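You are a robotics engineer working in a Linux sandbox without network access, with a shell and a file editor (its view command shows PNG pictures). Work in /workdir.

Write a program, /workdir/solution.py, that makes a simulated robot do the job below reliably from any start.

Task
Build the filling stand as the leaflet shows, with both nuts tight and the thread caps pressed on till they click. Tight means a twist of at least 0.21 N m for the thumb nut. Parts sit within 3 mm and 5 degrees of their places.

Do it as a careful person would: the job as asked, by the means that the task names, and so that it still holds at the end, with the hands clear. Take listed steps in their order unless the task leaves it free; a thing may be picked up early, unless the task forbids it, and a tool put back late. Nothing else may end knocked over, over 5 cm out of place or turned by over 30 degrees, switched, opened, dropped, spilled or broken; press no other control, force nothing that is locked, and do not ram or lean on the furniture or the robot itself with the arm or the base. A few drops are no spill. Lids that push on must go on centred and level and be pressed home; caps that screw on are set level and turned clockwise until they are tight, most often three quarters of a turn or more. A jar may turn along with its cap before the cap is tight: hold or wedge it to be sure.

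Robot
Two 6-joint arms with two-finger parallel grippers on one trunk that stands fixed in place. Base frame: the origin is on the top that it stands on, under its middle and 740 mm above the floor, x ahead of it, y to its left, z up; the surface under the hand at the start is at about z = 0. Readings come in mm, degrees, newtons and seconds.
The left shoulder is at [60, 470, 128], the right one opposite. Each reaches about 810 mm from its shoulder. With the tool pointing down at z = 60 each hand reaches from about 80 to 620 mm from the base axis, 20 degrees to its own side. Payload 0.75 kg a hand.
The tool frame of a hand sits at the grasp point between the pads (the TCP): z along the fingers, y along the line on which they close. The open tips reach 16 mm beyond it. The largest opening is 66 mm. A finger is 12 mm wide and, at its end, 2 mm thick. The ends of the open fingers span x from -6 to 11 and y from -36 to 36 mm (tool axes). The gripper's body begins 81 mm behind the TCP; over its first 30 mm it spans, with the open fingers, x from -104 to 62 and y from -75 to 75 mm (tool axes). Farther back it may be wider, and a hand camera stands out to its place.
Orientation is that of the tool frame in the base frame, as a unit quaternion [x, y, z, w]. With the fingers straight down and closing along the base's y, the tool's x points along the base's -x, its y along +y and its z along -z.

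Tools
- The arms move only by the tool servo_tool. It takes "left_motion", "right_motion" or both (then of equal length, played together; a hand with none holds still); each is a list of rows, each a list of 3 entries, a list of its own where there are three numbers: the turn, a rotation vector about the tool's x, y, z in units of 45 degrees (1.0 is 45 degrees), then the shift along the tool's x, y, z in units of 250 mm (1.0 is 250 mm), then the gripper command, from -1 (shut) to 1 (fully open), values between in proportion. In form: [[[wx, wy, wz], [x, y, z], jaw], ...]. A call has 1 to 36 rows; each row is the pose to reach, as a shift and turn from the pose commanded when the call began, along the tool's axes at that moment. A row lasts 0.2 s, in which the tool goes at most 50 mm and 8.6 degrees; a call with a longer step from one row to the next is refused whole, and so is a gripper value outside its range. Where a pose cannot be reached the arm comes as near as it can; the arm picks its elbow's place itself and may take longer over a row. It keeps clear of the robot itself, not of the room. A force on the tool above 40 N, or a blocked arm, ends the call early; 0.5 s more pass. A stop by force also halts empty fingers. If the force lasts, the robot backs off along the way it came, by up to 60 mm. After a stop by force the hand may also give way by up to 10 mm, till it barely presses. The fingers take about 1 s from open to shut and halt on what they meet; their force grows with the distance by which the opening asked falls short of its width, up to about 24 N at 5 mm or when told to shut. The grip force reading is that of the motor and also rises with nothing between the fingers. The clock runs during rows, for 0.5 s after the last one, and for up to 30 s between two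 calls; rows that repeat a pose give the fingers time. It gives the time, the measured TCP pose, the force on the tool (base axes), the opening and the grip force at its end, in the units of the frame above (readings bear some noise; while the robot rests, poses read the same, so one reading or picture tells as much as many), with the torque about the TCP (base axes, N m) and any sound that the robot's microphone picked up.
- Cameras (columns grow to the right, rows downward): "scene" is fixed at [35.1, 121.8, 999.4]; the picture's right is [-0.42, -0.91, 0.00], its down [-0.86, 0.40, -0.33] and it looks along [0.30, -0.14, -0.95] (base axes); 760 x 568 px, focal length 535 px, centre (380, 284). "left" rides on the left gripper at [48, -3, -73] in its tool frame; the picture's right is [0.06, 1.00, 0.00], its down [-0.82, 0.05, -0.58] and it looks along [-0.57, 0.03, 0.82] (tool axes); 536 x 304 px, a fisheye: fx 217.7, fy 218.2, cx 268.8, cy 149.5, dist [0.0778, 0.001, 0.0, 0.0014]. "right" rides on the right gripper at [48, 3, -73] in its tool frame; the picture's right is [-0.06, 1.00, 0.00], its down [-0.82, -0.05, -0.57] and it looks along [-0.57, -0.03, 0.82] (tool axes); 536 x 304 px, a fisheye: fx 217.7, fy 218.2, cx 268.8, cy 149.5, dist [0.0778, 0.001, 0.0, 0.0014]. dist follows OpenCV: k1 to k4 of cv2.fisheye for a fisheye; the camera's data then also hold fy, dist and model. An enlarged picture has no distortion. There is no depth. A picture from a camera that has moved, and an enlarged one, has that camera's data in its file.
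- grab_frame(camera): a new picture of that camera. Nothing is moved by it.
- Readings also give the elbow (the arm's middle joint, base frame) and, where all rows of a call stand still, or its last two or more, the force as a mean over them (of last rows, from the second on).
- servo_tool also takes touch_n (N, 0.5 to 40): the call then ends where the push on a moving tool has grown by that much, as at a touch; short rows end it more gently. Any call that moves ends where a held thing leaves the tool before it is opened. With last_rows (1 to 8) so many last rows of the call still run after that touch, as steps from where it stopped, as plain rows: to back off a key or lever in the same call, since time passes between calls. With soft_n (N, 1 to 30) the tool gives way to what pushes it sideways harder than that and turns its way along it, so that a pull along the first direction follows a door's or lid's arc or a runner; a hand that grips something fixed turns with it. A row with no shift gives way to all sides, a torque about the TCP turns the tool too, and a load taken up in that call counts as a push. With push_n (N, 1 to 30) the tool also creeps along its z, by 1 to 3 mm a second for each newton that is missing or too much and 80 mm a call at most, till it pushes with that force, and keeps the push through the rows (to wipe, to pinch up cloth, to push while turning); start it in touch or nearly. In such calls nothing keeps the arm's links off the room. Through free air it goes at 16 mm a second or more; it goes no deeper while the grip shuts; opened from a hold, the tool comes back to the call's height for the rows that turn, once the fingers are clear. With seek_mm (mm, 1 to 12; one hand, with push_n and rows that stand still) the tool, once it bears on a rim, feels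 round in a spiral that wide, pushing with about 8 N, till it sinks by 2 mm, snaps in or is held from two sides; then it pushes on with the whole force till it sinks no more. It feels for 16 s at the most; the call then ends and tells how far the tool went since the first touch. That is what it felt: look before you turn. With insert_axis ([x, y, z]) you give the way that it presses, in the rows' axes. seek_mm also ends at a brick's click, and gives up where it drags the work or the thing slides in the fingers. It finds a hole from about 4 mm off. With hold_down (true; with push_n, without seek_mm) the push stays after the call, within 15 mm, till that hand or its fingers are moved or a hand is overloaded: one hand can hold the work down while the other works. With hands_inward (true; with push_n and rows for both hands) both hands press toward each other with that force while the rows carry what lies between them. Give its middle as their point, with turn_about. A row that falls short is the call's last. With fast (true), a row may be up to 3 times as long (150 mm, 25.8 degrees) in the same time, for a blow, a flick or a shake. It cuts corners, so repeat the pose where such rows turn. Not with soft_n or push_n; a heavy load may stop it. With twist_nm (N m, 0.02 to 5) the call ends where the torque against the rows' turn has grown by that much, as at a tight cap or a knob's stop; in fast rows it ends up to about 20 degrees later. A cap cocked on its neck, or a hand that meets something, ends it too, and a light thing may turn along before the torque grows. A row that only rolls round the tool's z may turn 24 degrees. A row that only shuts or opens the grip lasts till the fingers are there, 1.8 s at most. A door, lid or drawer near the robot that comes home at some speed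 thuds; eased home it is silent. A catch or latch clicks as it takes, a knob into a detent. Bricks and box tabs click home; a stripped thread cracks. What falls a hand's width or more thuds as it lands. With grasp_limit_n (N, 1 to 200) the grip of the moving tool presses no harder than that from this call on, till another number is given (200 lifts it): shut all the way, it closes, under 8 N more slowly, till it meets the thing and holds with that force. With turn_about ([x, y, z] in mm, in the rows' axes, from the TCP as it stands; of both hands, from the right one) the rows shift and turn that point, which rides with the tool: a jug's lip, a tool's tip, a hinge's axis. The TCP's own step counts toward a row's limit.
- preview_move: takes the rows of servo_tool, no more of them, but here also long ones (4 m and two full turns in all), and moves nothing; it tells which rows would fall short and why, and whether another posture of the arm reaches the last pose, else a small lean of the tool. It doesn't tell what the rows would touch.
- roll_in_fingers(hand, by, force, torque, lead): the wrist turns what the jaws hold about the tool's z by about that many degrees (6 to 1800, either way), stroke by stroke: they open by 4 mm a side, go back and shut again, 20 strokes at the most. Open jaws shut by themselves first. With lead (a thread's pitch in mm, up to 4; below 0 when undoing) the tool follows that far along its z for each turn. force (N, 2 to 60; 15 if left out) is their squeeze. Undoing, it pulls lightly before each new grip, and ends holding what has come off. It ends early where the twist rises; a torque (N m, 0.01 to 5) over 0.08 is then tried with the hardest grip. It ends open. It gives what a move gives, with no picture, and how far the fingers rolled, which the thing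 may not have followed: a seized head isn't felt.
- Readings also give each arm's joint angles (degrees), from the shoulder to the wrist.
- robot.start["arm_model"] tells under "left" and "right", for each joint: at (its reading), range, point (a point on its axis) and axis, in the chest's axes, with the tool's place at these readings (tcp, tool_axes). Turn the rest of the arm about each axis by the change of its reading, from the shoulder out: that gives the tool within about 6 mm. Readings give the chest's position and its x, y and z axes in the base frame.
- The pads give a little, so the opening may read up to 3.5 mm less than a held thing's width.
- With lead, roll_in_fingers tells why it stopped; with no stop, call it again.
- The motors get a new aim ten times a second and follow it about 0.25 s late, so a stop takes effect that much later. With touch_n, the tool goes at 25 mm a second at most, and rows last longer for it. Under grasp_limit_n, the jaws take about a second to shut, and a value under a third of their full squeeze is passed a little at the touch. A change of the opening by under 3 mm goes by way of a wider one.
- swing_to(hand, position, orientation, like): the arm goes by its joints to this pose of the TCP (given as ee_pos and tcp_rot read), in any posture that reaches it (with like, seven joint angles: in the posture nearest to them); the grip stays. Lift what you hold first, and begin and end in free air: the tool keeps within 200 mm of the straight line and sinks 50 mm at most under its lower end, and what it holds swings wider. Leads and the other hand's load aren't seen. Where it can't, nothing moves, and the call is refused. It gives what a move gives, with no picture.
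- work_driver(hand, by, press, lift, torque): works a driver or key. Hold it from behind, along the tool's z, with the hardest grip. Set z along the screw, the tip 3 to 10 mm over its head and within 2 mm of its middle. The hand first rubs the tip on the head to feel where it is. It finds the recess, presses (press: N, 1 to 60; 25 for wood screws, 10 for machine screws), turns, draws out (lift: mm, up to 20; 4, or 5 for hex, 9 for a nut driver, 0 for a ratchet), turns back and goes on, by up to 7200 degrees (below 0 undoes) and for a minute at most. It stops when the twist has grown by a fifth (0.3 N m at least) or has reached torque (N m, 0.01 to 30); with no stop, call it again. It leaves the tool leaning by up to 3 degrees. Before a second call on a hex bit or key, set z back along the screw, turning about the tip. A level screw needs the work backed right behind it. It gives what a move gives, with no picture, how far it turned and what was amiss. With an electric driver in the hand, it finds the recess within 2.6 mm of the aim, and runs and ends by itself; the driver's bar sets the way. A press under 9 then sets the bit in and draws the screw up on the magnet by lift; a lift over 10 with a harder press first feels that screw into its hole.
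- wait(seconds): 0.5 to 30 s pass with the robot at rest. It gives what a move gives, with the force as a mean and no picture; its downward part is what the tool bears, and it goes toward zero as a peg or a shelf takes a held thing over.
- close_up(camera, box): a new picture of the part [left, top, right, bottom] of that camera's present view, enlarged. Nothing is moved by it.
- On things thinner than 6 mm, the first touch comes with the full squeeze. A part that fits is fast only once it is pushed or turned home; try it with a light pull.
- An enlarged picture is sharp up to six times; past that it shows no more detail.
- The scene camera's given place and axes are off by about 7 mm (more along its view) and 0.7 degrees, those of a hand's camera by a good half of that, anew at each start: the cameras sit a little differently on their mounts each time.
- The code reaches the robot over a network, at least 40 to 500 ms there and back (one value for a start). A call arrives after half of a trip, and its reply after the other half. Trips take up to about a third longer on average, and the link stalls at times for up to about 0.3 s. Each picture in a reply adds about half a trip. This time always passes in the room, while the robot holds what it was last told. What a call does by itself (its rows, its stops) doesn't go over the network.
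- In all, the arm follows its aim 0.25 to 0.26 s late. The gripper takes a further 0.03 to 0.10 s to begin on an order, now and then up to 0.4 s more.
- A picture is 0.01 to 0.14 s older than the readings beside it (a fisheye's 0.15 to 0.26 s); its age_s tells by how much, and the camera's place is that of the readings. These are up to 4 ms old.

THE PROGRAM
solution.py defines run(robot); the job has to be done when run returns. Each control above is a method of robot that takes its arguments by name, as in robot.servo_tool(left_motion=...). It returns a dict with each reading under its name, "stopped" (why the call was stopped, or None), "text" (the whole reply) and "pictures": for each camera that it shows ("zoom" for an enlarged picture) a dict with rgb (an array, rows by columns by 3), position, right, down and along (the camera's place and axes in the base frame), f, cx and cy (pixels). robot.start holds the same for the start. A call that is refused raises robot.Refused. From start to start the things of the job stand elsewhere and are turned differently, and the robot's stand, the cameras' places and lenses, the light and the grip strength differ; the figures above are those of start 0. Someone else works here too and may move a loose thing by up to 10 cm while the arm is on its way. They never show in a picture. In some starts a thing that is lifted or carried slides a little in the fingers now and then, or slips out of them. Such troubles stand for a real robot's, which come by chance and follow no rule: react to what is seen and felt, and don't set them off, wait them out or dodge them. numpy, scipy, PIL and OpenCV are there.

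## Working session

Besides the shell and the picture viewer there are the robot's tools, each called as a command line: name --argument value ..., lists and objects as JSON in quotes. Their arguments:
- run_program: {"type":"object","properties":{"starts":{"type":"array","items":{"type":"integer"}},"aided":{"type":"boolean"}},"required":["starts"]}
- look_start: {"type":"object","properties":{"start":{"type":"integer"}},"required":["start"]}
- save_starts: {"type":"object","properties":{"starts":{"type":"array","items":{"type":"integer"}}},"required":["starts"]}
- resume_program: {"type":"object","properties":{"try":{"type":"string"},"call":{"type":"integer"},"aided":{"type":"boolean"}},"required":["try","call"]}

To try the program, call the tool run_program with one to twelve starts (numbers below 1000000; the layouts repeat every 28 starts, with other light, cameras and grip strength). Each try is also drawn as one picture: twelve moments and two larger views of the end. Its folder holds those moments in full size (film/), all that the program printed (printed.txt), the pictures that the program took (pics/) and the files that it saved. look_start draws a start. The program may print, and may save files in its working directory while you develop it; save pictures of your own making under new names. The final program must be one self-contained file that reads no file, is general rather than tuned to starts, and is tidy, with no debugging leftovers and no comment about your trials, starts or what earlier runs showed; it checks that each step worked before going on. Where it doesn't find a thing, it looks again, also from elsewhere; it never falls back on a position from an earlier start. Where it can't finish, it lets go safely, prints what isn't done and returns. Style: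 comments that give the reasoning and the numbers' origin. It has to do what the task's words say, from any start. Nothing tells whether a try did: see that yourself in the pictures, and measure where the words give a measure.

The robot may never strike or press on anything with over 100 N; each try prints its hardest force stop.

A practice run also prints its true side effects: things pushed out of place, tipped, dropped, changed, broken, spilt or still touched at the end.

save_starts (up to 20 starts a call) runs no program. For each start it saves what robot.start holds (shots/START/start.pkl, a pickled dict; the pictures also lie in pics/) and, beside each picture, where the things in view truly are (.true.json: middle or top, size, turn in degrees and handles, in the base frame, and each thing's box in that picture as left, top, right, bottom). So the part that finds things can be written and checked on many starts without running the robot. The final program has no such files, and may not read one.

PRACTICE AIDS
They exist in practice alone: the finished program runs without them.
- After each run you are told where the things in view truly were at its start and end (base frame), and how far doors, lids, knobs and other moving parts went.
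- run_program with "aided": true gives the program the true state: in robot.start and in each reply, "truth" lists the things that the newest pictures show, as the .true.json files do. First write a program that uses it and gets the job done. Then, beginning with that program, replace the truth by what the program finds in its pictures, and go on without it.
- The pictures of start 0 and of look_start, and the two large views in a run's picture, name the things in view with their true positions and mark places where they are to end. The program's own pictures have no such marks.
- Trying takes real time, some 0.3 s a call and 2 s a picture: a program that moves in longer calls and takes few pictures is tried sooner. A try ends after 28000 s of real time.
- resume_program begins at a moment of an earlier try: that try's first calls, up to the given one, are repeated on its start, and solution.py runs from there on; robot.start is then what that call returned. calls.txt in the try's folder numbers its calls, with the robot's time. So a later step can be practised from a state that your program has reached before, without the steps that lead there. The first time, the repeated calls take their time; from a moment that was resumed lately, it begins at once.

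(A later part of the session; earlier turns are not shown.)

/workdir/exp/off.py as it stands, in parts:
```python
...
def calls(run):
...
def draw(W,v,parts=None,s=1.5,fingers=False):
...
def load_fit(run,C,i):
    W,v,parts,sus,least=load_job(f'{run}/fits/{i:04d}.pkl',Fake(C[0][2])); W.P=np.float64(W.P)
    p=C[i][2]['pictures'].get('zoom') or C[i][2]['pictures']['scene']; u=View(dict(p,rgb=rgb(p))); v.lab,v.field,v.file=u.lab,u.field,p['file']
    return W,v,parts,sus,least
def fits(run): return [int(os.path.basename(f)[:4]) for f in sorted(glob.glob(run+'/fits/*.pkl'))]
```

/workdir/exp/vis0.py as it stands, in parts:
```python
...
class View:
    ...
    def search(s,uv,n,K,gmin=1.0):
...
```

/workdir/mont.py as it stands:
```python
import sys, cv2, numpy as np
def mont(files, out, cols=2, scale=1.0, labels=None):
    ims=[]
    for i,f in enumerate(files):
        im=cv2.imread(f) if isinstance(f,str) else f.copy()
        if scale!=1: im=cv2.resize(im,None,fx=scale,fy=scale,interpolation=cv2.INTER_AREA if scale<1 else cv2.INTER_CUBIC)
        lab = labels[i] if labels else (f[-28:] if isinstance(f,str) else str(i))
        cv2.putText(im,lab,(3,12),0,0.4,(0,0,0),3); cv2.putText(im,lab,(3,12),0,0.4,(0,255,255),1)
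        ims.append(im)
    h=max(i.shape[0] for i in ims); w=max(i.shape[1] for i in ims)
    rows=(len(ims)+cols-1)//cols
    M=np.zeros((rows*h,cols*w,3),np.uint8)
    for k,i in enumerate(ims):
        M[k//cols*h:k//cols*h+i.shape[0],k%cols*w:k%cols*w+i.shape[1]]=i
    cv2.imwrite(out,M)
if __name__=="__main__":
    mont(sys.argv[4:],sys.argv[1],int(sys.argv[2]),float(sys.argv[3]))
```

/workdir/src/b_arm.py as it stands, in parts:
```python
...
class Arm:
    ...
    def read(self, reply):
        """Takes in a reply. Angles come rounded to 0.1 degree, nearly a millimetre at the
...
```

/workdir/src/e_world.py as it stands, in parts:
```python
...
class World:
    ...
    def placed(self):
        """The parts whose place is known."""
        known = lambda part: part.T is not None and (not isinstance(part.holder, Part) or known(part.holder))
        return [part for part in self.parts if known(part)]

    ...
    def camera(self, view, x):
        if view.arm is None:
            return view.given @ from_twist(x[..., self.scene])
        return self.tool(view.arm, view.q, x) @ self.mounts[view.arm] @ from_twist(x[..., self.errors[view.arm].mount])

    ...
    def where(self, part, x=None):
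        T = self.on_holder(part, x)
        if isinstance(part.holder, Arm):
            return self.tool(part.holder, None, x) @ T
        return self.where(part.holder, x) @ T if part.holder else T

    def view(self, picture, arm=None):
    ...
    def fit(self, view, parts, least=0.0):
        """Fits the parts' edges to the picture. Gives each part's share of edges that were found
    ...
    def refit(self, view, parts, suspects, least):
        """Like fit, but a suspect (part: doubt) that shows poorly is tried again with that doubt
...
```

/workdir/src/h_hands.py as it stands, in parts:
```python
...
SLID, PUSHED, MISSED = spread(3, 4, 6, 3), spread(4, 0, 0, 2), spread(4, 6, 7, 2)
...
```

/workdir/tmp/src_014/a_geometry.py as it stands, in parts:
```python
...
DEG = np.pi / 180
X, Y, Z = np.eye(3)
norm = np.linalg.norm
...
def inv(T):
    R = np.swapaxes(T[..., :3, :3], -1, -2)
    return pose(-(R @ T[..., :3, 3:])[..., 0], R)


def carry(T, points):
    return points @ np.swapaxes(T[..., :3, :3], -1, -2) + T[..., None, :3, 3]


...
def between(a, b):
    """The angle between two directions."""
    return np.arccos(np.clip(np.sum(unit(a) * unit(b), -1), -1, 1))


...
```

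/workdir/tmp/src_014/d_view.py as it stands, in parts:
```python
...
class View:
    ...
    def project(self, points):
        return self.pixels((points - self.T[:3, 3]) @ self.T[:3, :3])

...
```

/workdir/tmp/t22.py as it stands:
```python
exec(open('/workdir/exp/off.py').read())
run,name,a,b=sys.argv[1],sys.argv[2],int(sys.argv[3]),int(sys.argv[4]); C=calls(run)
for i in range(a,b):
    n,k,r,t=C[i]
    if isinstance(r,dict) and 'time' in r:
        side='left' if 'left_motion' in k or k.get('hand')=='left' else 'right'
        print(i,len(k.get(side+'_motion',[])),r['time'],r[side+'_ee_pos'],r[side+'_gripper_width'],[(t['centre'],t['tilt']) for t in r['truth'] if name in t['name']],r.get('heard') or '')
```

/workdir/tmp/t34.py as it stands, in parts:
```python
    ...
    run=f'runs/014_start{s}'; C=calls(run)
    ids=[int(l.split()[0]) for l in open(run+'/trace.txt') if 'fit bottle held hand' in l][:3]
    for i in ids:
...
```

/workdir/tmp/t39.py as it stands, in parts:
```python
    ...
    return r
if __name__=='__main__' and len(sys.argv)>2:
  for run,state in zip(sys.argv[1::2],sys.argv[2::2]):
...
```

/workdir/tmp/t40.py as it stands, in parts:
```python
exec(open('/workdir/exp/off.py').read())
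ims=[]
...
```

View /workdir/tmp/a.png

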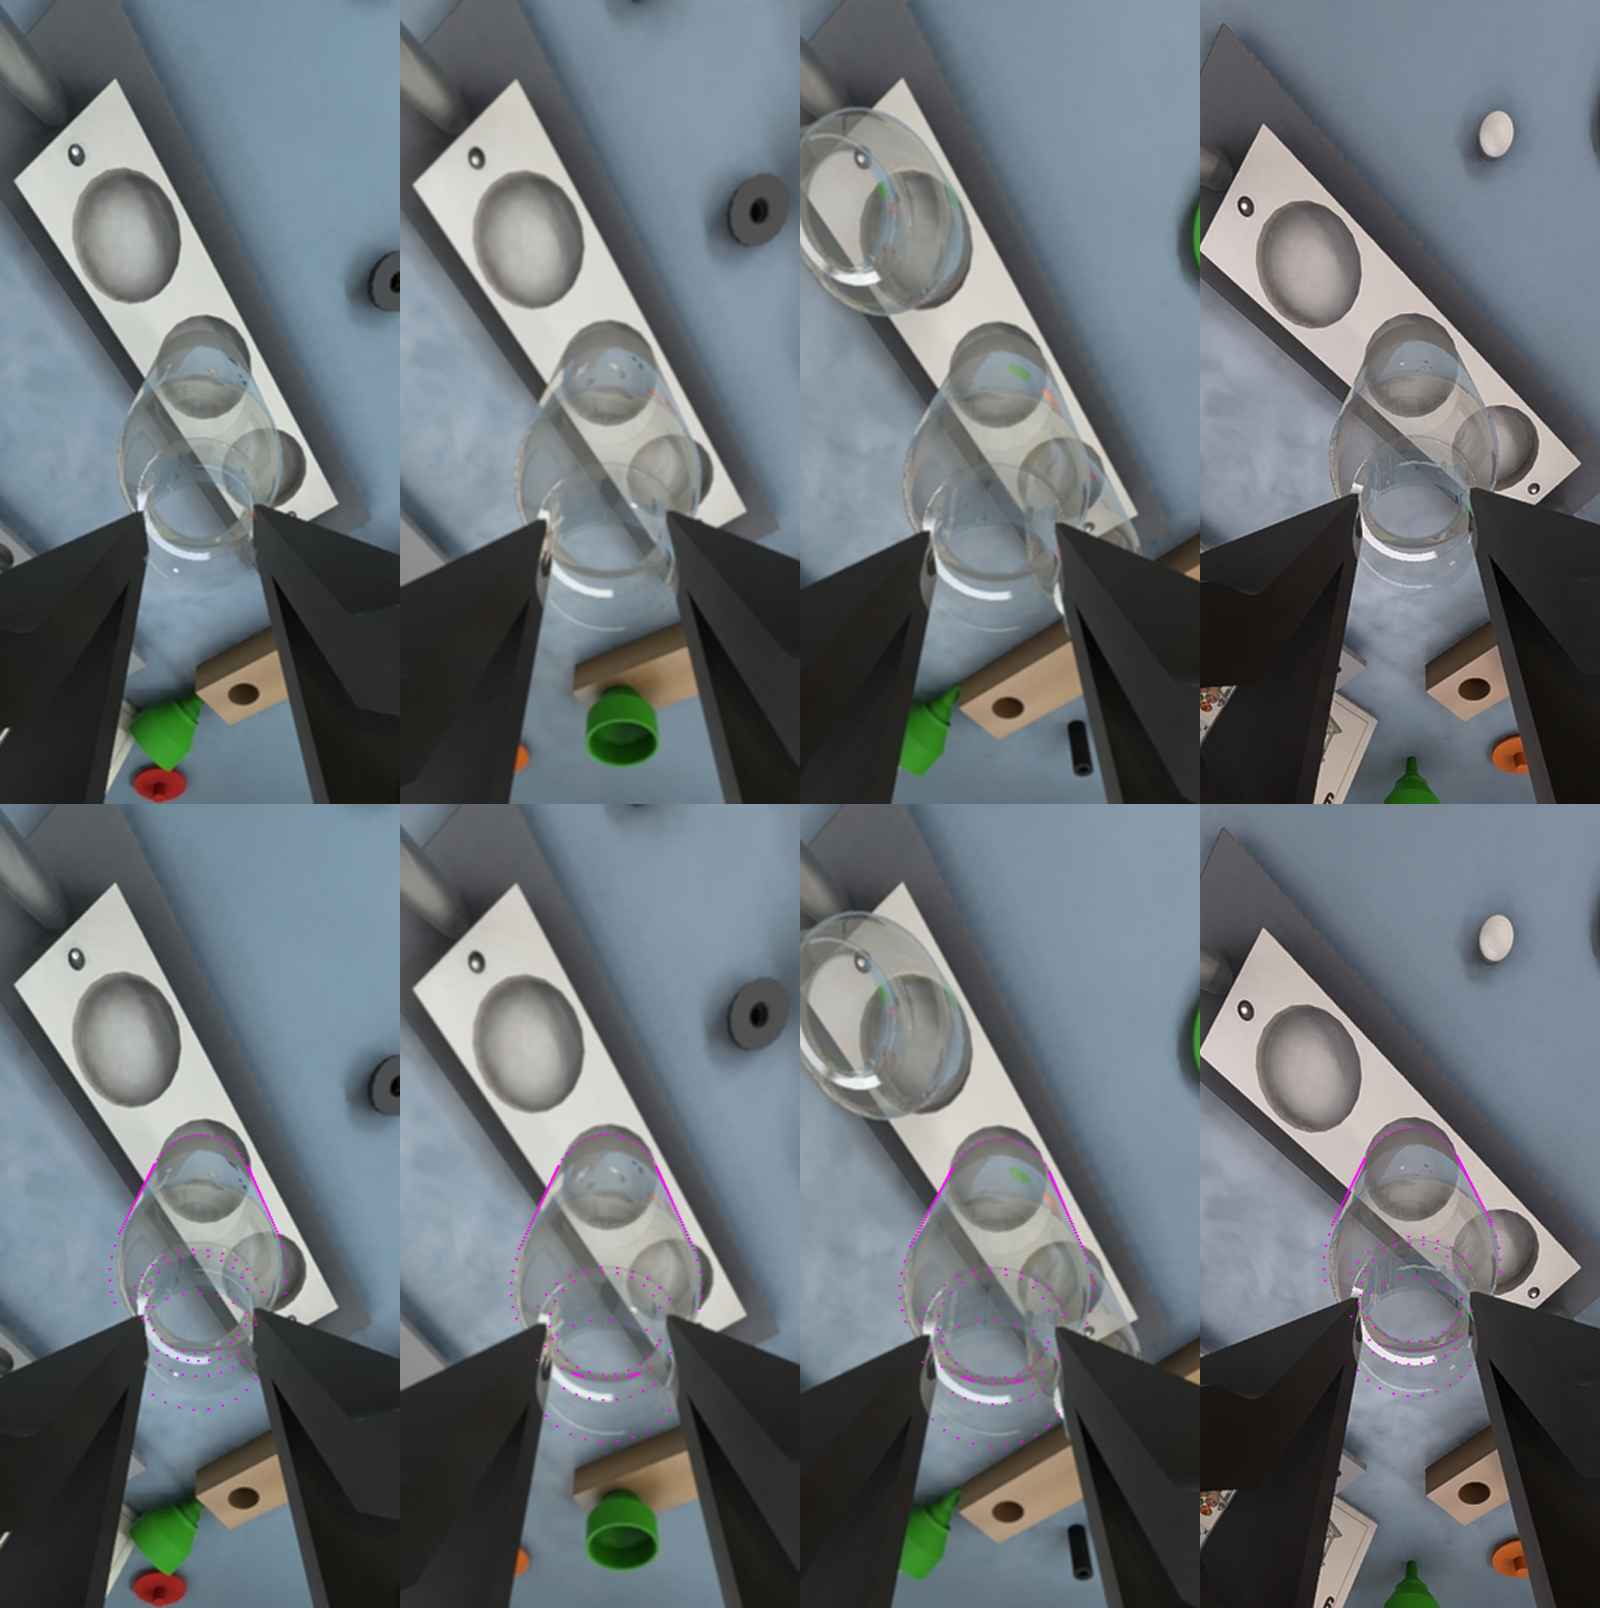

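```bash
cd /workdir; export OMP_NUM_THREADS=1; cat > tmp/t41.py <<'EOF'
exec(open('/workdir/exp/off.py').read())
def blank(W,view,parts,th=5):
    mask = np.ones(view.size[::-1], np.uint8)
    for part, edges in zip(parts, W.edges(view, parts, W.x)):
        ends = [view.project(carry(W.where(part), edges[:, :3] + side * edges[:, 3:])) for side in (-0.6, 0.6)]
        cv2.polylines(mask, np.int32(np.stack(ends, 1).round().clip(-999,9999)), False, 0, th)
    view.field = view.field * mask[..., None]
cases=[]
for run in sorted(glob.glob('runs/015_start*')):
    C=calls(run); prev=''
    for l in open(run+'/trace.txt'):
        if 'fit bottle held hand' in l and 'grip' in prev and ' t' in l.split('moved')[0][25:]: cases.append((run,int(l.split()[0]),C))
        prev=l
def err(W,part,C,i):
    tray=[p for p in W.parts if p.kind=='tray'][0]
    T=W.where(part); r=C[i-1][2]; tr=min([t for t in r['truth'] if 'bottle' in t['name']],key=lambda t:norm(np.array(t['centre'])-T[:3,3]-77*Z)); tt=[t for t in r['truth'] if 'tray' in t['name']][0]
    return np.r_[(carry(T,77*Z[None])[0]+np.array(tt['centre'])-W.where(tray)[:3,3]-11*Z-tr['centre']),between(T[:3,2],Z)/DEG,tr['tilt']]
if __name__=='__main__':
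  for run,i,C in cases:
    W,v,parts,sus,least=load_fit(run,C,i); part=parts[0]; x,P=W.x.copy(),W.P.copy()
    s0=W.refit(v,parts,sus,least); e0=err(W,part,C,i)
    W.x,W.P=x.copy(),P.copy(); W.fit(v,parts[1:]); e1=err(W,part,C,i)
    blank(W,v,[p for p in W.placed() if p is not part]); s2=W.refit(v,[part],{part:SLID},0); e2=err(W,part,C,i)
    print(run[-7:],i,'now %.2f'%s0[0],e0.round(1),'prior',e1[:4].round(1),'blank %.2f'%s2[0],e2[:4].round(1))
EOF
python3 tmp/t41.py
```

```text
_start0 73 now 0.64 [-0.4 -0.3 -0.3  0.6  1. ] prior [-0.2 -1.1  0.2  0.5] blank 0.55 [ 1.9  1.7 -2.4  1.9]
_start0 103 now 0.67 [ 0.7 -0.6 -0.1  0.5  0. ] prior [ 1.1 -1.  -0.2  0.2] blank 0.60 [ 0.6 -0.5 -0.4  0.5]
_start0 129 now 0.62 [-0.4 -0.4  0.1  0.4  0. ] prior [-0.4 -0.9  1.3  0.3] blank 0.52 [ 1.2  1.8 -0.9  2.3]
_start1 76 now 0.46 [2.6 0.2 1.1 0.7 0. ] prior [ 0.7 -0.4 -0.1  0.2] blank 0.54 [ 2.   1.3 -1.1  2. ]
_start1 110 now 0.66 [ 0.5 -0.2 -0.1  0.4  0. ] prior [ 0.6  0.2 -0.3  0.2] blank 0.58 [ 2.2  2.8 -2.2  2.2]
_start1 139 now 0.69 [-0.4  0.1 -0.2  0.4  0. ] prior [-0.3 -0.4  0.5  0.1] blank 0.61 [ 1.9  1.5 -0.9  2.5]
start15 91 now 0.55 [-1.1 -1.  -1.8  1.5  1. ] prior [-0.4  0.  -0.2  0.4] blank 0.54 [-0.7 -1.1 -1.4  0.7]
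start15 115 now 0.56 [ 1.2 -0.9  0.5  0.6  1. ] prior [ 1.2 -1.1  1.5  0.3] blank 0.52 [ 1.2 -0.6  0.   0.7]
start15 140 now 0.61 [ 2.8  2.1 -2.   2.1  0. ] prior [ 0.8 -0.2 -0.4  0.3] blank 0.52 [ 2.7  2.  -2.1  2.2]
_start2 69 now 0.47 [-0.4  2.7 -0.6  2.6  0. ] prior [ 0.2  0.4 -0.2  0.3] blank 0.50 [-0.6 -0.2 -0.3  0.3]
_start2 121 now 0.50 [ 0.2 -1.6 -0.9  1.9  0. ] prior [ 1.4 -0.5  0.4  0.4] blank 0.47 [ 2.2  1.2 -1.4  2.4]
_start2 147 now 0.63 [ 2.  -0.8  0.1  0.7  1. ] prior [ 2.2 -0.5  0.1  0.5] blank 0.53 [ 2.1 -0.4 -0.6  0.9]
_start3 77 now 0.59 [ 1.9  2.2 -1.1  2.2  1. ] prior [ 0.8 -0.5 -0.1  0.4] blank 0.48 [ 0.6  2.  -0.1  2.2]
_start3 100 now 0.63 [ 1.6  0.4 -1.3  0.5  1. ] prior [ 1.7  0.7 -1.3  0.3] blank 0.57 [ 3.8  2.6 -3.2  2.4]
_start3 129 now 0.66 [0.1 0.1 0.2 0.3 0. ] prior [ 0.5  0.5 -0.5  0.2] blank 0.52 [ 0.1  0.6 -0.6  0.3]
_start4 73 now 0.64 [ 0.5 -0.6  0.5  0.3  0. ] prior [ 1.   0.1 -0.1  0.2] blank 0.53 [ 0.5  0.2 -0.9  0.2]
_start4 111 now 0.58 [ 0.5 -0.8 -0.3  0.7  1. ] prior [ 1.2 -1.  -0.2  0.4] blank 0.60 [ 1.7  1.9 -1.7  1.9]
_start4 134 now 0.62 [ 0.7 -0.1 -0.1  0.2  1. ] prior [ 1.   0.1 -0.3  0.1] blank 0.56 [ 0.6  0.3 -1.6  0.3]
_start6 74 now 0.37 [2.1 2.1 7.5 1.9 0. ] prior [-0.  -0.1  7.3  0.3] blank 0.55 [ 0.2  0.6 -0.3  0.6]
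_start6 300 now 0.68 [ 0.4  0.3 -1.   0.3  0. ] prior [ 0.4  0.4 -0.5  0.3] blank 0.47 [ 2.2  2.2 -1.5  2.5]
_start6 331 now 0.66 [-0.2 -0.6 -0.3  0.4  0. ] prior [-0.1 -0.5 -0.5  0.3] blank 0.53 [-0.1 -0.2 -1.1  0.5]
_start8 75 now 0.66 [0.7 0.3 0.4 0.7 0. ] prior [1.2 0.5 0.4 0.4] blank 0.60 [ 2.4  2.1 -1.1  1.8]
_start8 99 now 0.70 [ 0.3 -0.8  1.   0.4  0. ] prior [ 0.8 -0.6  1.1  0.3] blank 0.65 [ 1.5  1.4 -0.7  2.3]
_start8 126 now 0.61 [-0.1  0.5 -0.   0.5  0. ] prior [0.7 0.9 0.  0.2] blank 0.58 [ 1.3  2.6 -1.1  1.9]
```

```bash
cd /workdir; export OMP_NUM_THREADS=1; cat > tmp/t42.py <<'EOF'
exec(open('/workdir/exp/off.py').read())
ims=[]
for s,i in ((15,75),(0,103),(6,69),(0,96)):
    run=f'runs/015_start{s}'; C=calls(run)
    if i not in fits(run): i=min(fits(run),key=lambda k:abs(k-i))
    W,v,parts,sus,least=load_fit(run,C,i)
    if len(parts)>1: W.fit(v,parts[1:])
    v.T=W.camera(v,W.x); S=4
    a=cv2.resize(cv2.imread(v.file),None,fx=S,fy=S,interpolation=cv2.INTER_CUBIC); b=draw(W,v,parts[:1],S)
    u=(v.project(carry(W.where(parts[0]),np.array([[0,0,30.]])))[0]*S).astype(int)
    c=lambda m:m[max(u[1]-260,0):,u[0]-200:u[0]+200][:520]
    a=np.uint8(np.clip((c(a).astype(float)-c(a).mean())*2+128,0,255))
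    ims.append(np.vstack([a,c(b)])); print(i,parts[0].kind,(inv(W.where(parts[0]))@v.T)[:3,3])
cv2.imwrite('tmp/a.png',np.hstack(ims))
EOF
rm -f tmp/a.png; python3 tmp/t42.py
```

```text
75 bottle [-80.73   5.09  51.18]
103 bottle [-44.77   1.41 239.79]
69 bottle [-46.35   3.75 279.03]
96 bottle [ 24.75 -28.52 301.11]
```

View /workdir/tmp/a.png

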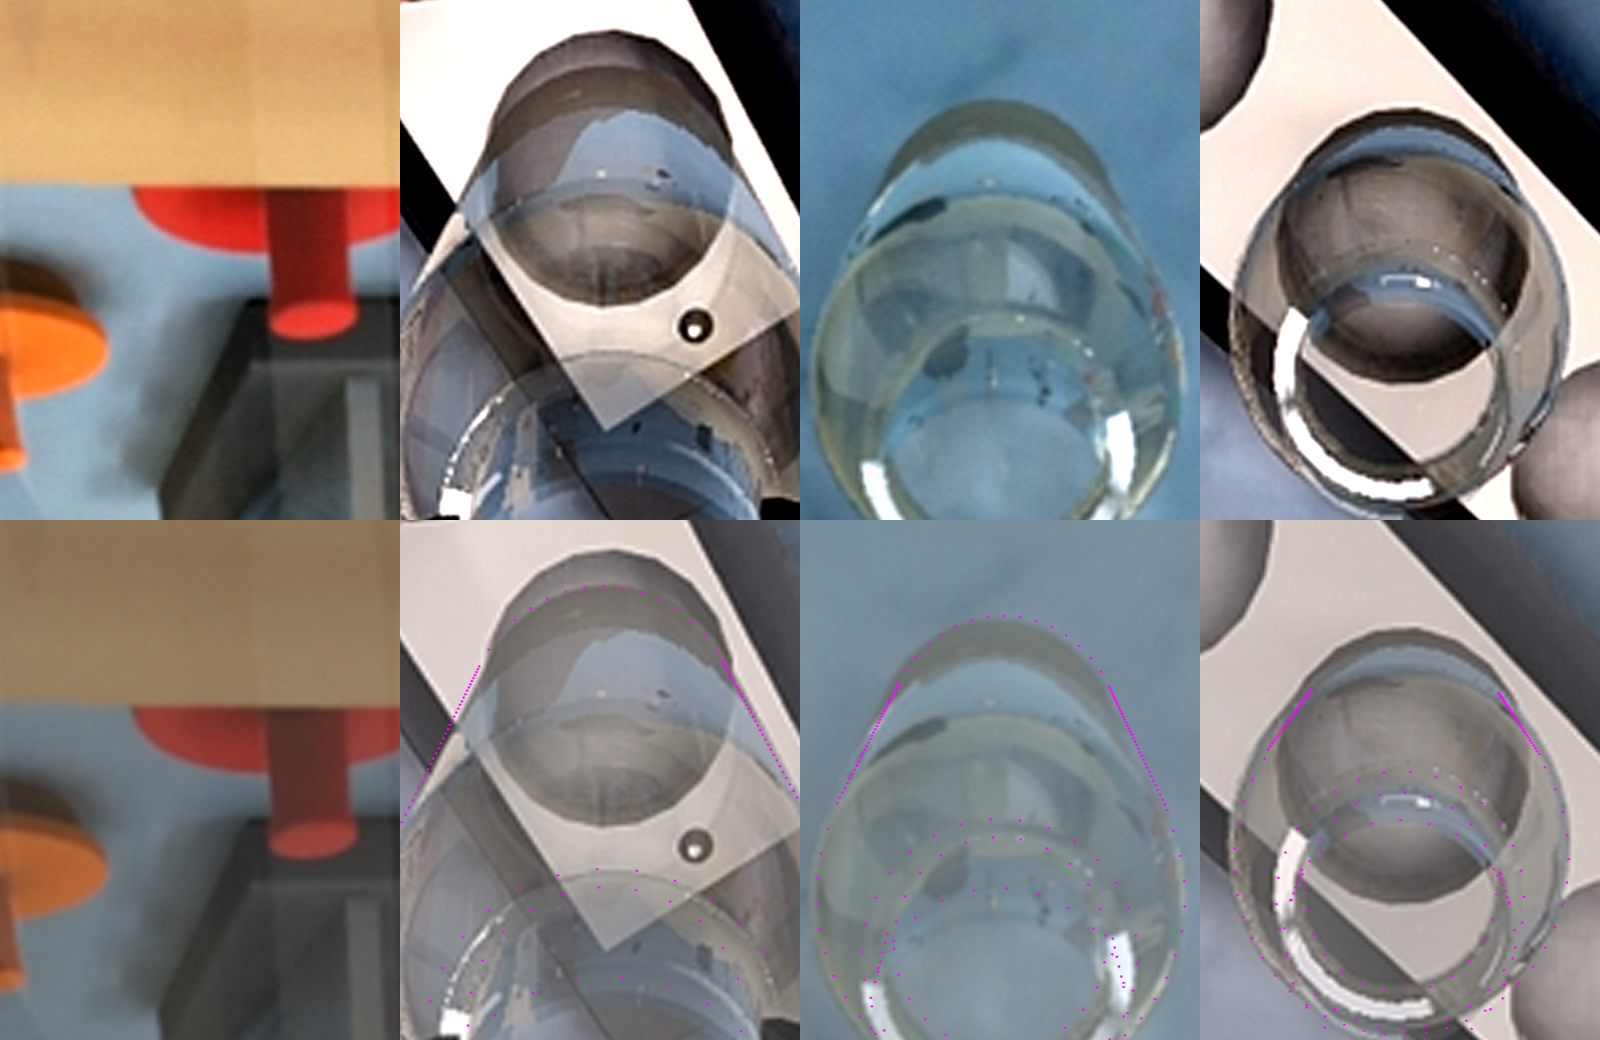

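```bash
cd /workdir; export OMP_NUM_THREADS=1; cat > tmp/t43.py <<'EOF'
import glob,re,numpy as np,collections
S=collections.defaultdict(list)
for run in sorted(glob.glob('runs/01[345]_start*')):
    prev=''
    for l in open(run+'/trace.txt'):
        if ' held hand' in l and 'grip' in prev:
            kind=l.split()[2]; m=np.array(re.search(r'moved \[(.*?)\]',l).group(1).split(),float); sh=int(l.split()[5][1:])
            S[kind].append(m)
            if kind!='bottle' and (np.linalg.norm(m[:3])>2.5 or abs(m[3:5]).max()>2.5 or sh<50): print(run[5:],l.split()[0],kind,sh,m)
        prev=l
for k,x in S.items(): x=np.array(x); print(k,len(x),np.median(abs(x),0).round(2),np.quantile(abs(x),.9,0).round(2))
EOF
python3 tmp/t43.py
```

```text
014_start2 887 strainer 49 [-0.8  0.5 -0.4  0.4  1.3  0. ]
014_start6 1069 lid 80 [  0.5  -3.3   0.8 -10.    0.4   0. ]
015_start1 809 lid 47 [ 2.7 -0.4  0.8 -0.7 -1.3 -0. ]
015_start1 829 lid 84 [ 0.8 -0.2  2.6 -0.2 -1.6  0. ]
015_start15 795 funnel 81 [-0.6 -1.9 -1.8 -1.5 -0.   0. ]
015_start2 655 cap 81 [-0.9  0.5  0.3  1.2  2.9 -0. ]
015_start2 751 funnel 73 [-3.  -1.6 -0.2 -0.9  1.6 -0. ]
015_start2 789 funnel 88 [ 2.7 -0.2  0.1 -0.5 -2.   0. ]
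015_start3 907 strainer 69 [-2.3 -0.1 -0.1 -0.1  2.7 -0. ]
015_start3 934 strainer 85 [ 0.4  0.   3.3  0.   4.  -0. ]
015_start3 958 lid 87 [-0.1  0.2  3.   0.1 -0.   0. ]
015_start4 636 cap 16 [0. 0. 0. 0. 0. 0.]
015_start4 719 funnel 71 [-3.2  0.9 -1.8  0.4  1.6 -0. ]
tray 16 [0.7 0.4 0.1 0.2 0.1 0.1] [1.6  0.7  0.25 0.3  0.2  0.1 ]
bottle 54 [0.7 0.5 0.4 0.2 0.4 0. ] [4.74 1.44 1.   0.47 1.95 0.  ]
spacer 26 [0.4  0.2  0.3  0.25 0.1  0.  ] [0.7  0.65 0.7  0.6  0.3  0.  ]
rail 15 [0.5 0.3 0.2 0.1 0.1 0. ] [1.   0.56 0.62 0.1  0.3  0.1 ]
nut 26 [0.5  0.2  0.2  0.15 0.4  0.  ] [1.3  0.5  0.5  0.3  0.75 0.  ]
cap 29 [0.4 0.2 0.2 0.1 0.4 0. ] [0.9  0.5  0.52 0.22 2.02 0.  ]
funnel 28 [0.9  0.5  0.35 0.35 0.55 0.  ] [2.14 1.02 1.2  0.76 1.6  0.  ]
strainer 27 [0.2 0.3 0.4 0.1 0.5 0. ] [0.98 0.5  1.16 0.34 1.82 0.  ]
lid 24 [0.7  0.35 0.5  0.35 0.55 0.  ] [1.7  0.67 0.8  0.67 1.1  0.  ]
```

```bash
cd /workdir; export OMP_NUM_THREADS=1; awk '$1>=628 && $1<=665' runs/015_start4/trace.txt | cut -c1-170; python3 tmp/t22.py runs/015_start4 cap 632 642 | cut -c1-200; awk '$1>=800 && $1<=822' runs/015_start1/trace.txt | cut -c1-170; python3 tmp/t22.py runs/015_start1 lid 805 812 | cut -c1-220
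```

```text
 630    fit cap loose hand c98 moved [-0.  -0.5  0.   0.  -0.  -0. ]
 632    settle [ 0.2  1.5 -0.9] -> [-0.5  0.4 -2. ] 1
 633    grip 15.0
 636    fit cap held hand c16 b86 t92 r87 s86 n91 moved [0. 0. 0. 0. 0. 0.]
 637    fit cap held scene  moved [0. 0. 0. 0. 0. 0.]
 637 TROUBLE the cap doesn't show in the fingers
 640    fit cap held hand c85 b87 t90 r88 s95 n95 moved [-2.1 -0.   0.1 -0.1  0.5  0. ]
 645    settle [ 0.1 -0.3  5.3] -> [-0.7  1.2  6.4] 4
 653    sink 10.4 -> -0.5 rel [-0.4  0.9  5.5] 8
 661    !! None snap w 15.0
 661    sink 7.5 -> 2.0 rel [0.3 1.  0. ] 8
 664    fit cap seated hand c98 b95 t97 r91 n92 moved [-0.4  0.5 -0.1 -0.1  0.   0. ]
 664 PLACED cap seated True sure True fast True [0. 0. 0. 0. 0. 0.]
 664 PICK cap [ 294. -377.   -0.] right cost 2.9 lean 10 to [ 323. -235.  211.]
632 2 1161.2 [228.8, -83.8, 22.0] 29.5 [([332.0, -176.0, 95.0], 0), ([331.0, -41.0, 95.0], 0), ([332.0, -109.0, 95.0], 0)] 
633 1 1162.3 [229.3, -83.9, 22.0] 15.0 [([332.0, -176.0, 95.0], 0), ([331.0, -41.0, 95.0], 0), ([332.0, -109.0, 95.0], 0)] 
634 8 1164.6 [229.2, -82.7, 80.5] 15.0 [([332.0, -176.0, 95.0], 0), ([331.0, -41.0, 95.0], 0), ([332.0, -109.0, 95.0], 0)] 
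635 17 1168.9 [327.4, 20.3, 254.0] 15.0 [([332.0, -176.0, 95.0], 0), ([331.0, -41.0, 95.0], 0), ([332.0, -109.0, 95.0], 0)] 
638 12 1173.7 [323.5, 27.7, 309.4] 15.0 [([332.0, -176.0, 95.0], 0), ([331.0, -41.0, 95.0], 0), ([332.0, -109.0, 95.0], 0)] 
639 8 1176.6 [328.7, 20.3, 254.8] 15.0 [([332.0, -176.0, 95.0], 0), ([331.0, -41.0, 95.0], 0), ([332.0, -109.0, 95.0], 0)] 
641 6 1179.1 [330.3, 18.1, 248.2] 15.0 [([332.0, -176.0, 95.0], 0), ([331.0, -41.0, 95.0], 0), ([332.0, -109.0, 95.0], 0)] 
 805    settle [-1.6  0.2 -1.5] -> [-0.3 -0.1 -0.3] 8
 806    grip 13.8
 809    fit lid held hand l47 b81 t60 r77 f83 f78 f70 s89 moved [ 2.7 -0.4  0.8 -0.7 -1.3 -0. ]
 813    settle [-1.8 -0.2  6.3] -> [-1.5 -1.4  6.4] 3
 817    sink 10.4 -> -1.3 rel [-1.1  1.9  1.2] 4
 818    sink 0.9 -> -1.0 rel [-1.6  2.8 -0.7] 1
 821    fit lid seated hand l84 b91 t57 r75 f94 f85 f80 s67 s67 c86 n68 moved [-1.3 -0.9 -0.3 -0.2 -0.3  0. ]
 821 PLACED lid seated True sure True fast False [0. 0. 0. 0. 0. 0.]
 821 PICK lid [188. -29.  -1.] right cost 0.4 lean 0 to [ 316. -233.  231.]
805 2 1341.7 [189.0, 170.2, 32.1] 28.9 [([196.0, -35.0, 13.0], 0), ([55.0, 114.0, 13.0], 0)] 
806 1 1342.9 [188.1, 169.8, 31.4] 13.8 [([196.0, -35.0, 13.0], 0), ([55.0, 114.0, 13.0], 0)] 
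807 9 1345.4 [186.4, 168.5, 87.1] 13.7 [([196.0, -35.0, 13.0], 0), ([55.0, 114.0, 13.0], 0)] 
808 21 1350.3 [321.9, -169.0, 285.2] 13.7 [([196.0, -35.0, 13.0], 0), ([55.0, 114.0, 13.0], 0)] 
810 5 1353.8 [319.5, -170.3, 276.5] 13.7 [([196.0, -35.0, 13.0], 0), ([55.0, 114.0, 13.0], 0)] 
811 2 1354.8 [319.4, -171.9, 276.1] 13.7 [([196.0, -35.0, 13.0], 0), ([55.0, 114.0, 13.0], 0)] 
```

```bash
cd /workdir; for s in 0 1 2 3 4 6 8 15; do echo == $s; grep -n "TROUBLE\|!! [^N]" runs/015_start$s/trace.txt | grep -v "twist\|torque\|sank" | cut -c1-220; done
```

```text
== 0
== 1
== 2
== 3
102: 309 TROUBLE the left arm was stopped: it fell short
341: 609 TROUBLE the cap is not where it was
484: 996    !! stopped in row 3 (right hand): the force on the tool passed its limit at 40 N (the readings are from after the stop); the commanded pose is now the measured one None w 13.6
485: 997 TROUBLE the right arm was stopped: stopped in row 3 (right hand): the force on the tool passed its limit at 40 N (the readings are from after the stop); the commanded pose is now the measured one
== 4
313: 637 TROUBLE the cap doesn't show in the fingers
== 6
37: 158 TROUBLE the bottle does not go in
276: 615    !! stopped in row 3 (right hand): the force on the tool passed its limit at 40 N (the readings are from after the stop); the commanded pose is now the measured one None w 17.7
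== 8
77: 241    !! stopped in row 32 (left hand): the force on the tool passed its limit at 40 N (the readings are from after the stop); the commanded pose is now the measured one None w 42.6
78: 242 TROUBLE the left arm was stopped: stopped in row 32 (left hand): the force on the tool passed its limit at 40 N (the readings are from after the stop); the commanded pose is now the measured one
94: 304    !! stopped in row 2 (right hand): the force on the tool passed its limit at 40 N (the readings are from after the stop); the commanded pose is now the measured one None w 25.8
== 15
```

```bash
cd /workdir; export OMP_NUM_THREADS=1; echo == 3; awk '$1>=298 && $1<=316' runs/015_start3/trace.txt | cut -c1-150; awk '$1>=985 && $1<=1012' runs/015_start3/trace.txt | cut -c1-150; echo == 8; awk '$1>=232 && $1<=252' runs/015_start8/trace.txt | cut -c1-150;  awk '$1>=296 && $1<=310' runs/015_start8/trace.txt | cut -c1-150; echo == 6;  awk '$1>=600 && $1<=625' runs/015_start6/trace.txt | cut -c1-150
```

```text
== 3
 299    settle [ 1.8 -1.3 -3. ] -> [ 0.  -0.5  1.9] 3
 300    grip 25.3
 302    stroke from 8.1 to 130 twist 0.02 w 25.3 lean 1 [-1.   2.9 13.9]
 305    settle [ 5.  -6.5  6.3] -> [-0.4  0.5  3.5] 2
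 307    fit nut seated hand n88 b90 r79 moved [-0.   0.  -0.1  0.1 -0.2  0. ]
 309    settle [-2.6 -0.4  6.2] -> [-1.7  1.2  5. ] 2
 309 TROUBLE the left arm was stopped: it fell short
 310 TIGHTEN [316.  21. 200.]
 312    fit nut seated hand n87 b86 r80 moved [-0.   0.  -1.   0.1 -0.2  0. ]
 314    settle [-1.2  0.3  1.1] -> [0.3 0.4 0.9] 1
 315    grip 25.7
 985    sink 0.3 -> -0.6 rel [-2.2 -2.  -0.3] 1
 988    fit lid seated hand l80 b93 t89 r73 f86 f55 f100 l75 c87 n100 moved [ 0.4  0.  -0.4 -0.1 -0.3  0. ]
 988 PLACED lid seated True sure True fast False [0. 0. 0. 0. 0. 0.]
 988 PICK lid [319. 238.  -1.] right cost 8.8 lean 50 to [ 320. -175.  232.]
 991    fit lid loose hand l86 moved [ 0.4  1.  -0.1 -0.   0.1 -0. ]
 993    settle [ 0.9 -0.7  0.6] -> [-0.2  0.6  0.4] 1
 994    grip 13.6
 996    !! stopped in row 3 (right hand): the force on the tool passed its limit at 40 N (the readings are from after the stop); the commanded pose is
 997 TROUBLE the right arm was stopped: stopped in row 3 (right hand): the force on the tool passed its limit at 40 N (the readings are from after the
1000    fit lid held hand l88 b56 r92 f73 f68 l79 l82 s84 c100 n100 moved [0.1 0.1 0.2 0.6 0.4 0. ]
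1005    settle [ 0.2 -0.4  6.8] -> [-1.1 -1.3  5.7] 4
1012    sink 9.7 -> -0.7 rel [-0.8  1.1  1.8] 7
== 8
 235    sink 4.6 -> 0.1 rel [-0.4 -0.3  0.4] 7
 238    fit rail seated hand r85 b87 moved [-0.2  0.   0.3  0.1  0.1  0. ]
 239    fit rail seated scene r86 b72 t72 s100 s96 moved [-0.2  0.1  0.4 -0.1 -0.1  0. ]
 239 PLACED rail seated True sure True fast False [0. 0. 0. 0. 0. 0.]
 239 PICK nut [ 229. -145.    0.] left cost 1.7 lean 20 to [320.  17. 200.]
 241    !! stopped in row 32 (left hand): the force on the tool passed its limit at 40 N (the readings are from after the stop); the commanded pose is
 242 TROUBLE the left arm was stopped: stopped in row 32 (left hand): the force on the tool passed its limit at 40 N (the readings are from after the 
 243 PICK nut [ 241. -242.    0.] right cost 2.1 lean 20 to [320.  17. 200.]
 246    fit nut loose hand n88 moved [ 0.3 -0.2 -0.2 -0.   0.   0. ]
 248    settle [-0.7  1.2  0.5] -> [-0.9 -0.3  0.8] 1
 249    grip 26.2
 252    fit nut held hand n86 b100 t96 r90 moved [-0.7  0.3  0.2  0.   1.3  0. ]
 296    settle [0.4 1.4 6. ] -> [-0.1  0.1  3. ] 6
 303    sink 10.0 -> 6.0 rel [ 5.3 -0.6 21. ] 7
 304    !! stopped in row 2 (right hand): the force on the tool passed its limit at 40 N (the readings are from after the stop); the commanded pose is
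 307    fit nut held hand n91 b100 t97 r91 moved [-0.1  0.1  0.4  1.7  0.4  0. ]
 308    fit nut held scene b95 t96 s100 moved [ 0.  0. -0.  0. -0.  0.]
 310    settle [-0.  -0.1  6.3] -> [-0.5 -1.1  6.3] 1
== 6
 600    wrench 0.08 aim-q 0.49 q 120.6 w 26.1
 601    wrench 0.06 aim-q 0.42 q 132.6 w 25.7
 601    stroke from 0.8 to 133 twist 0.06 w 25.7 lean 0 [ 0.2  0.  13.1]
 602    settle [1.5 0.2 1.3] -> [1.5 0.2 1.3] 0
 604    fit nut seated hand n83 b73 t64 r84 s99 moved [-0.   0.  -0.9 -0.   0.  -0. ]
 607    settle [ 4.1  2.1 -0.4] -> [-0.3 -0.7  1.1] 3
 608    grip 25.9
 610    wrench 0.10 aim-q 0.62 q -149.5 w 25.8
 611    wrench 0.12 aim-q 0.70 q -138.3 w 25.9
 612    wrench 0.14 aim-q 0.27 q -127.5 w 25.9
 613    wrench 0.10 aim-q 0.21 q -118.0 w 25.9
 614    wrench 0.15 aim-q 0.52 q -106.9 w 25.4
 615    !! stopped in row 3 (right hand): the force on the tool passed its limit at 40 N (the readings are from after the stop); the commanded pose is
 616    stroke from -0.0 to -100 twist -0.00 w 17.8 lean 0 [-4.9 -2.2 18.7]
 618    settle [-1.7  6.2  2.4] -> [ 0.5 -0.1 -0.3] 1
 620    fit nut seated hand n77 b70 t64 r79 s93 moved [-0.   0.  -0.1  0.  -0.   0. ]
 621    settle [ 1.1 -0.8  4.1] -> [-0.5 -0.2 -1. ] 1
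 622    grip 26.9
 624    wrench 0.15 aim-q 0.25 q -149.0 w 27.1
 625    wrench 0.11 aim-q 0.52 q -140.1 w 27.4
```

```bash
cd /workdir; rm -f tmp/a.png; python3 mont.py tmp/a.png 3 1 runs/015_start4/ov_0636_cap.jpg runs/015_start4/ov_0640_cap.jpg runs/015_start1/ov_0809_lid.jpg; cat tmp/t30.py tmp/t38.py
```

```text
exec(open('/workdir/exp/off.py').read())
run,a,b=sys.argv[1],int(sys.argv[2]),int(sys.argv[3]); C=calls(run)
for i in range(a,b):
    n,k,r,t=C[i]
    side='left' if 'left_motion' in k or k.get('hand')=='left' else 'right'
    if isinstance(r,dict) and 'time' in r:
        print(i,n[:5],len(k.get(side+'_motion',[])),r[side+'_ee_pos'],np.delete(r[side+'_joint angles'],2),r[side+'_gripper_width'],r.get('stopped') or '',r['text'][:0])
    elif not isinstance(r,dict): print(i,n,r,k)
exec(open('/workdir/exp/off.py').read())
run,side,a,b=sys.argv[1],sys.argv[2],int(sys.argv[3]),int(sys.argv[4])
C=calls(run); arm=Arm(Fake(C[0][2]),side); T=None
for i,(n,k,r,t) in enumerate(C[1:b],1):
    if not isinstance(r,dict) or 'time' not in r: continue
    if n=='swing_to' and k['hand']==side: T=pose(k['position'],Rotation.from_quat(k['orientation']).as_matrix())
    elif side+'_motion' in k:
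        rows=k[side+'_motion']; Ts=np.array([T@from_twist(np.r_[np.array(x[1])*250,np.array(x[0])*45*DEG]) for x in rows]); T=Ts[-1]; q0=arm.q; arm.read(r)
        if i>=a: print(i,len(rows),'q',(arm.q/DEG).round(1),'aims-q0',*((arm.solve(Ts[-2:])-q0)/DEG).round(1),'moved',((arm.q-q0)/DEG).round(1))
```

View /workdir/tmp/a.png

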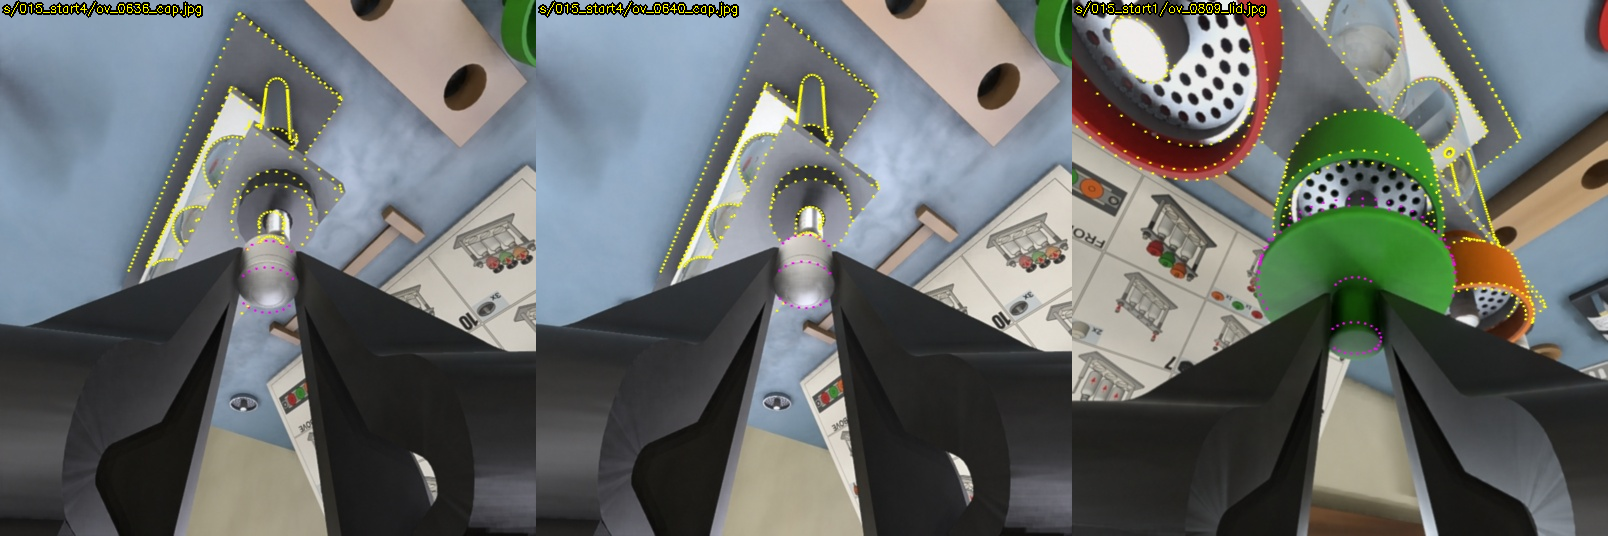

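```bash
cd /workdir; export OMP_NUM_THREADS=1; awk '$1>=252 && $1<=335' runs/015_start8/trace.txt | cut -c1-130; python3 tmp/t30.py runs/015_start8 240 243 | cut -c1-140;  python3 tmp/t30.py runs/015_start8 296 307| cut -c1-140; python3 tmp/t30.py runs/015_start3 994 998| cut -c1-140; python3 tmp/t30.py runs/015_start3 303 312| cut -c1-140
```

```text
 252    fit nut held hand n86 b100 t96 r90 moved [-0.7  0.3  0.2  0.   1.3  0. ]
 261    settle [-0.1  0.5  5.4] -> [-0.4 -0.6  5.3] 8
 269    sink 12.3 -> 6.6 rel [ 1.2  0.8 21.6] 8
 271    fit nut held hand n93 b100 t87 r79 moved [-0.2  0.   0.4 -0.1  0.9 -0. ]
 272    fit nut held scene b94 t85 s100 moved [-0.  0. -0.  0.  0.  0.]
 275    settle [0.9 1.4 4.6] -> [-0.7 -0.4  4.5] 2
 286    sink 11.5 -> 5.2 rel [ 1.9  0.6 20.2] 11
 288    fit nut held hand n90 b100 t97 r91 moved [-0.1 -0.1  0.3 -0.5  0.4 -0. ]
 289    fit nut held scene b93 t88 r23 s90 moved [-0. -0. -0. -0. -0. -0.]
 296    settle [0.4 1.4 6. ] -> [-0.1  0.1  3. ] 6
 303    sink 10.0 -> 6.0 rel [ 5.3 -0.6 21. ] 7
 304    !! stopped in row 2 (right hand): the force on the tool passed its limit at 40 N (the readings are from after the stop); t
 307    fit nut held hand n91 b100 t97 r91 moved [-0.1  0.1  0.4  1.7  0.4  0. ]
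 308    fit nut held scene b95 t96 s100 moved [ 0.  0. -0.  0. -0.  0.]
 310    settle [-0.  -0.1  6.3] -> [-0.5 -1.1  6.3] 1
 325    sink 13.3 -> 4.0 rel [ 0.8  0.3 19. ] 15
 328    fit nut seated hand n78 b96 t96 r98 moved [ 0.2 -0.5 -0.2  0.2  0.1  0. ]
 328 PLACED nut seated True sure True fast False [ 0.2 -0.5 -0.2  0.2  0.1  0. ]
 328 TIGHTEN [319.  17. 200.]
 332    fit nut seated hand n86 b88 r88 moved [-0.   0.1 -0.1  0.2 -0.2  0. ]
 333    settle [-0.1 -0.6  0.8] -> [-0.1 -0.6  0.8] 0
 334    grip 25.9
 335    !! stopped in row 14 (left hand): the torque grew by the amount asked; the commanded pose is now the measured one None w 2
240 servo 21 [229.6, -530.8, 329.1] [-22.1 -30.2  98.4   2.3 111.5  -6.8] 54.6  
241 servo 32 [230.8, -140.4, 66.6] [76.2 54.6 34.6 -6.2 75.  33.3] 42.6 stopped in row 32 (left hand): the force on the tool passed its limi
242 swing 0 [231.0, -140.1, 65.9] [76.2 54.6 34.6 -6.2 75.  33.3] 42.6  
296 servo 2 [312.0, 10.3, 247.7] [  64.6   33.5   37.8   -6.4   96.3 -141.2] 25.9  
297 servo 2 [313.7, 11.7, 252.6] [  64.6   33.8   36.4   -6.5   96.6 -141.1] 25.9  
298 servo 2 [314.5, 13.2, 246.7] [  64.5   34.5   36.3   -6.3   96.5 -141.2] 25.9  
299 servo 2 [315.1, 13.2, 244.0] [  64.5   34.5   36.7   -6.4   96.3 -141.2] 25.9  
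300 servo 2 [315.4, 13.2, 243.9] [  64.5   34.6   36.7   -6.5   96.3 -141.2] 25.9  
301 servo 2 [315.5, 13.0, 243.8] [  64.5   34.6   36.7   -6.5   96.3 -141.2] 25.9  
302 servo 2 [315.9, 13.2, 243.3] [  64.5   34.5   36.9   -6.6   96.  -141.2] 25.8  
303 servo 2 [316.4, 13.2, 243.6] [  64.5   34.5   36.9   -6.7   96.  -141.1] 25.8  
304 servo 2 [317.0, 13.0, 242.9] [  64.5   32.3   41.2   -7.1   92.4 -140.7] 25.8 stopped in row 2 (right hand): the force on the tool passe
305 swing 0 [317.3, 13.3, 244.1] [  64.5   32.3   40.9   -7.1   92.4 -140.7] 25.8  
306 servo 6 [311.7, 9.6, 257.5] [  65.6   32.2   38.5   -8.9   95.3 -141.6] 25.8  
994 servo 1 [312.7, 233.4, 31.2] [ 73.2  65.2  33.5 -21.5  32.1  25. ] 13.6  
995 servo 8 [312.9, 234.4, 109.2] [ 73.2  61.5  26.7 -17.2  40.6  19.9] 13.6  
996 servo 20 [319.2, 222.8, 123.7] [ 72.6  57.3  31.8 -18.   40.4  21.3] 13.6 stopped in row 3 (right hand): the force on the tool passed it
997 swing 0 [319.4, 223.3, 126.4] [ 72.6  57.4  31.2 -17.9  40.7  21.2] 13.6  
303 servo 4 [322.3, 3.0, 227.1] [  60.3   46.4   16.9    1.2  114.  -129.7] 41.6  
304 servo 2 [318.9, 6.2, 224.0] [  60.3   48.3   13.9    1.6  117.2 -129.7] 41.6  
305 servo 2 [317.4, 9.6, 224.3] [  60.3   47.9   14.6    1.5  117.8 -129.7] 41.6  
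306 servo 18 [316.8, 9.9, 225.1] [ 60.3  48.1  14.    1.7 118.3 159.8] 41.6  
308 servo 2 [317.9, 10.8, 223.7] [ 60.2  48.4  13.7   1.3 118.6 160. ] 41.6  
309 swing 0 [317.9, 10.8, 224.0] [ 60.3  48.4  13.5   1.2 118.6 160. ] 41.6  
310 servo 10 [307.8, 28.3, 268.0] [ 60.3  37.8  24.5   1.2 114.8 160.1] 41.6  
311 servo 7 [316.6, 14.9, 238.2] [ 60.5  36.9  32.5   0.3 106.6 160.1] 41.6  
```

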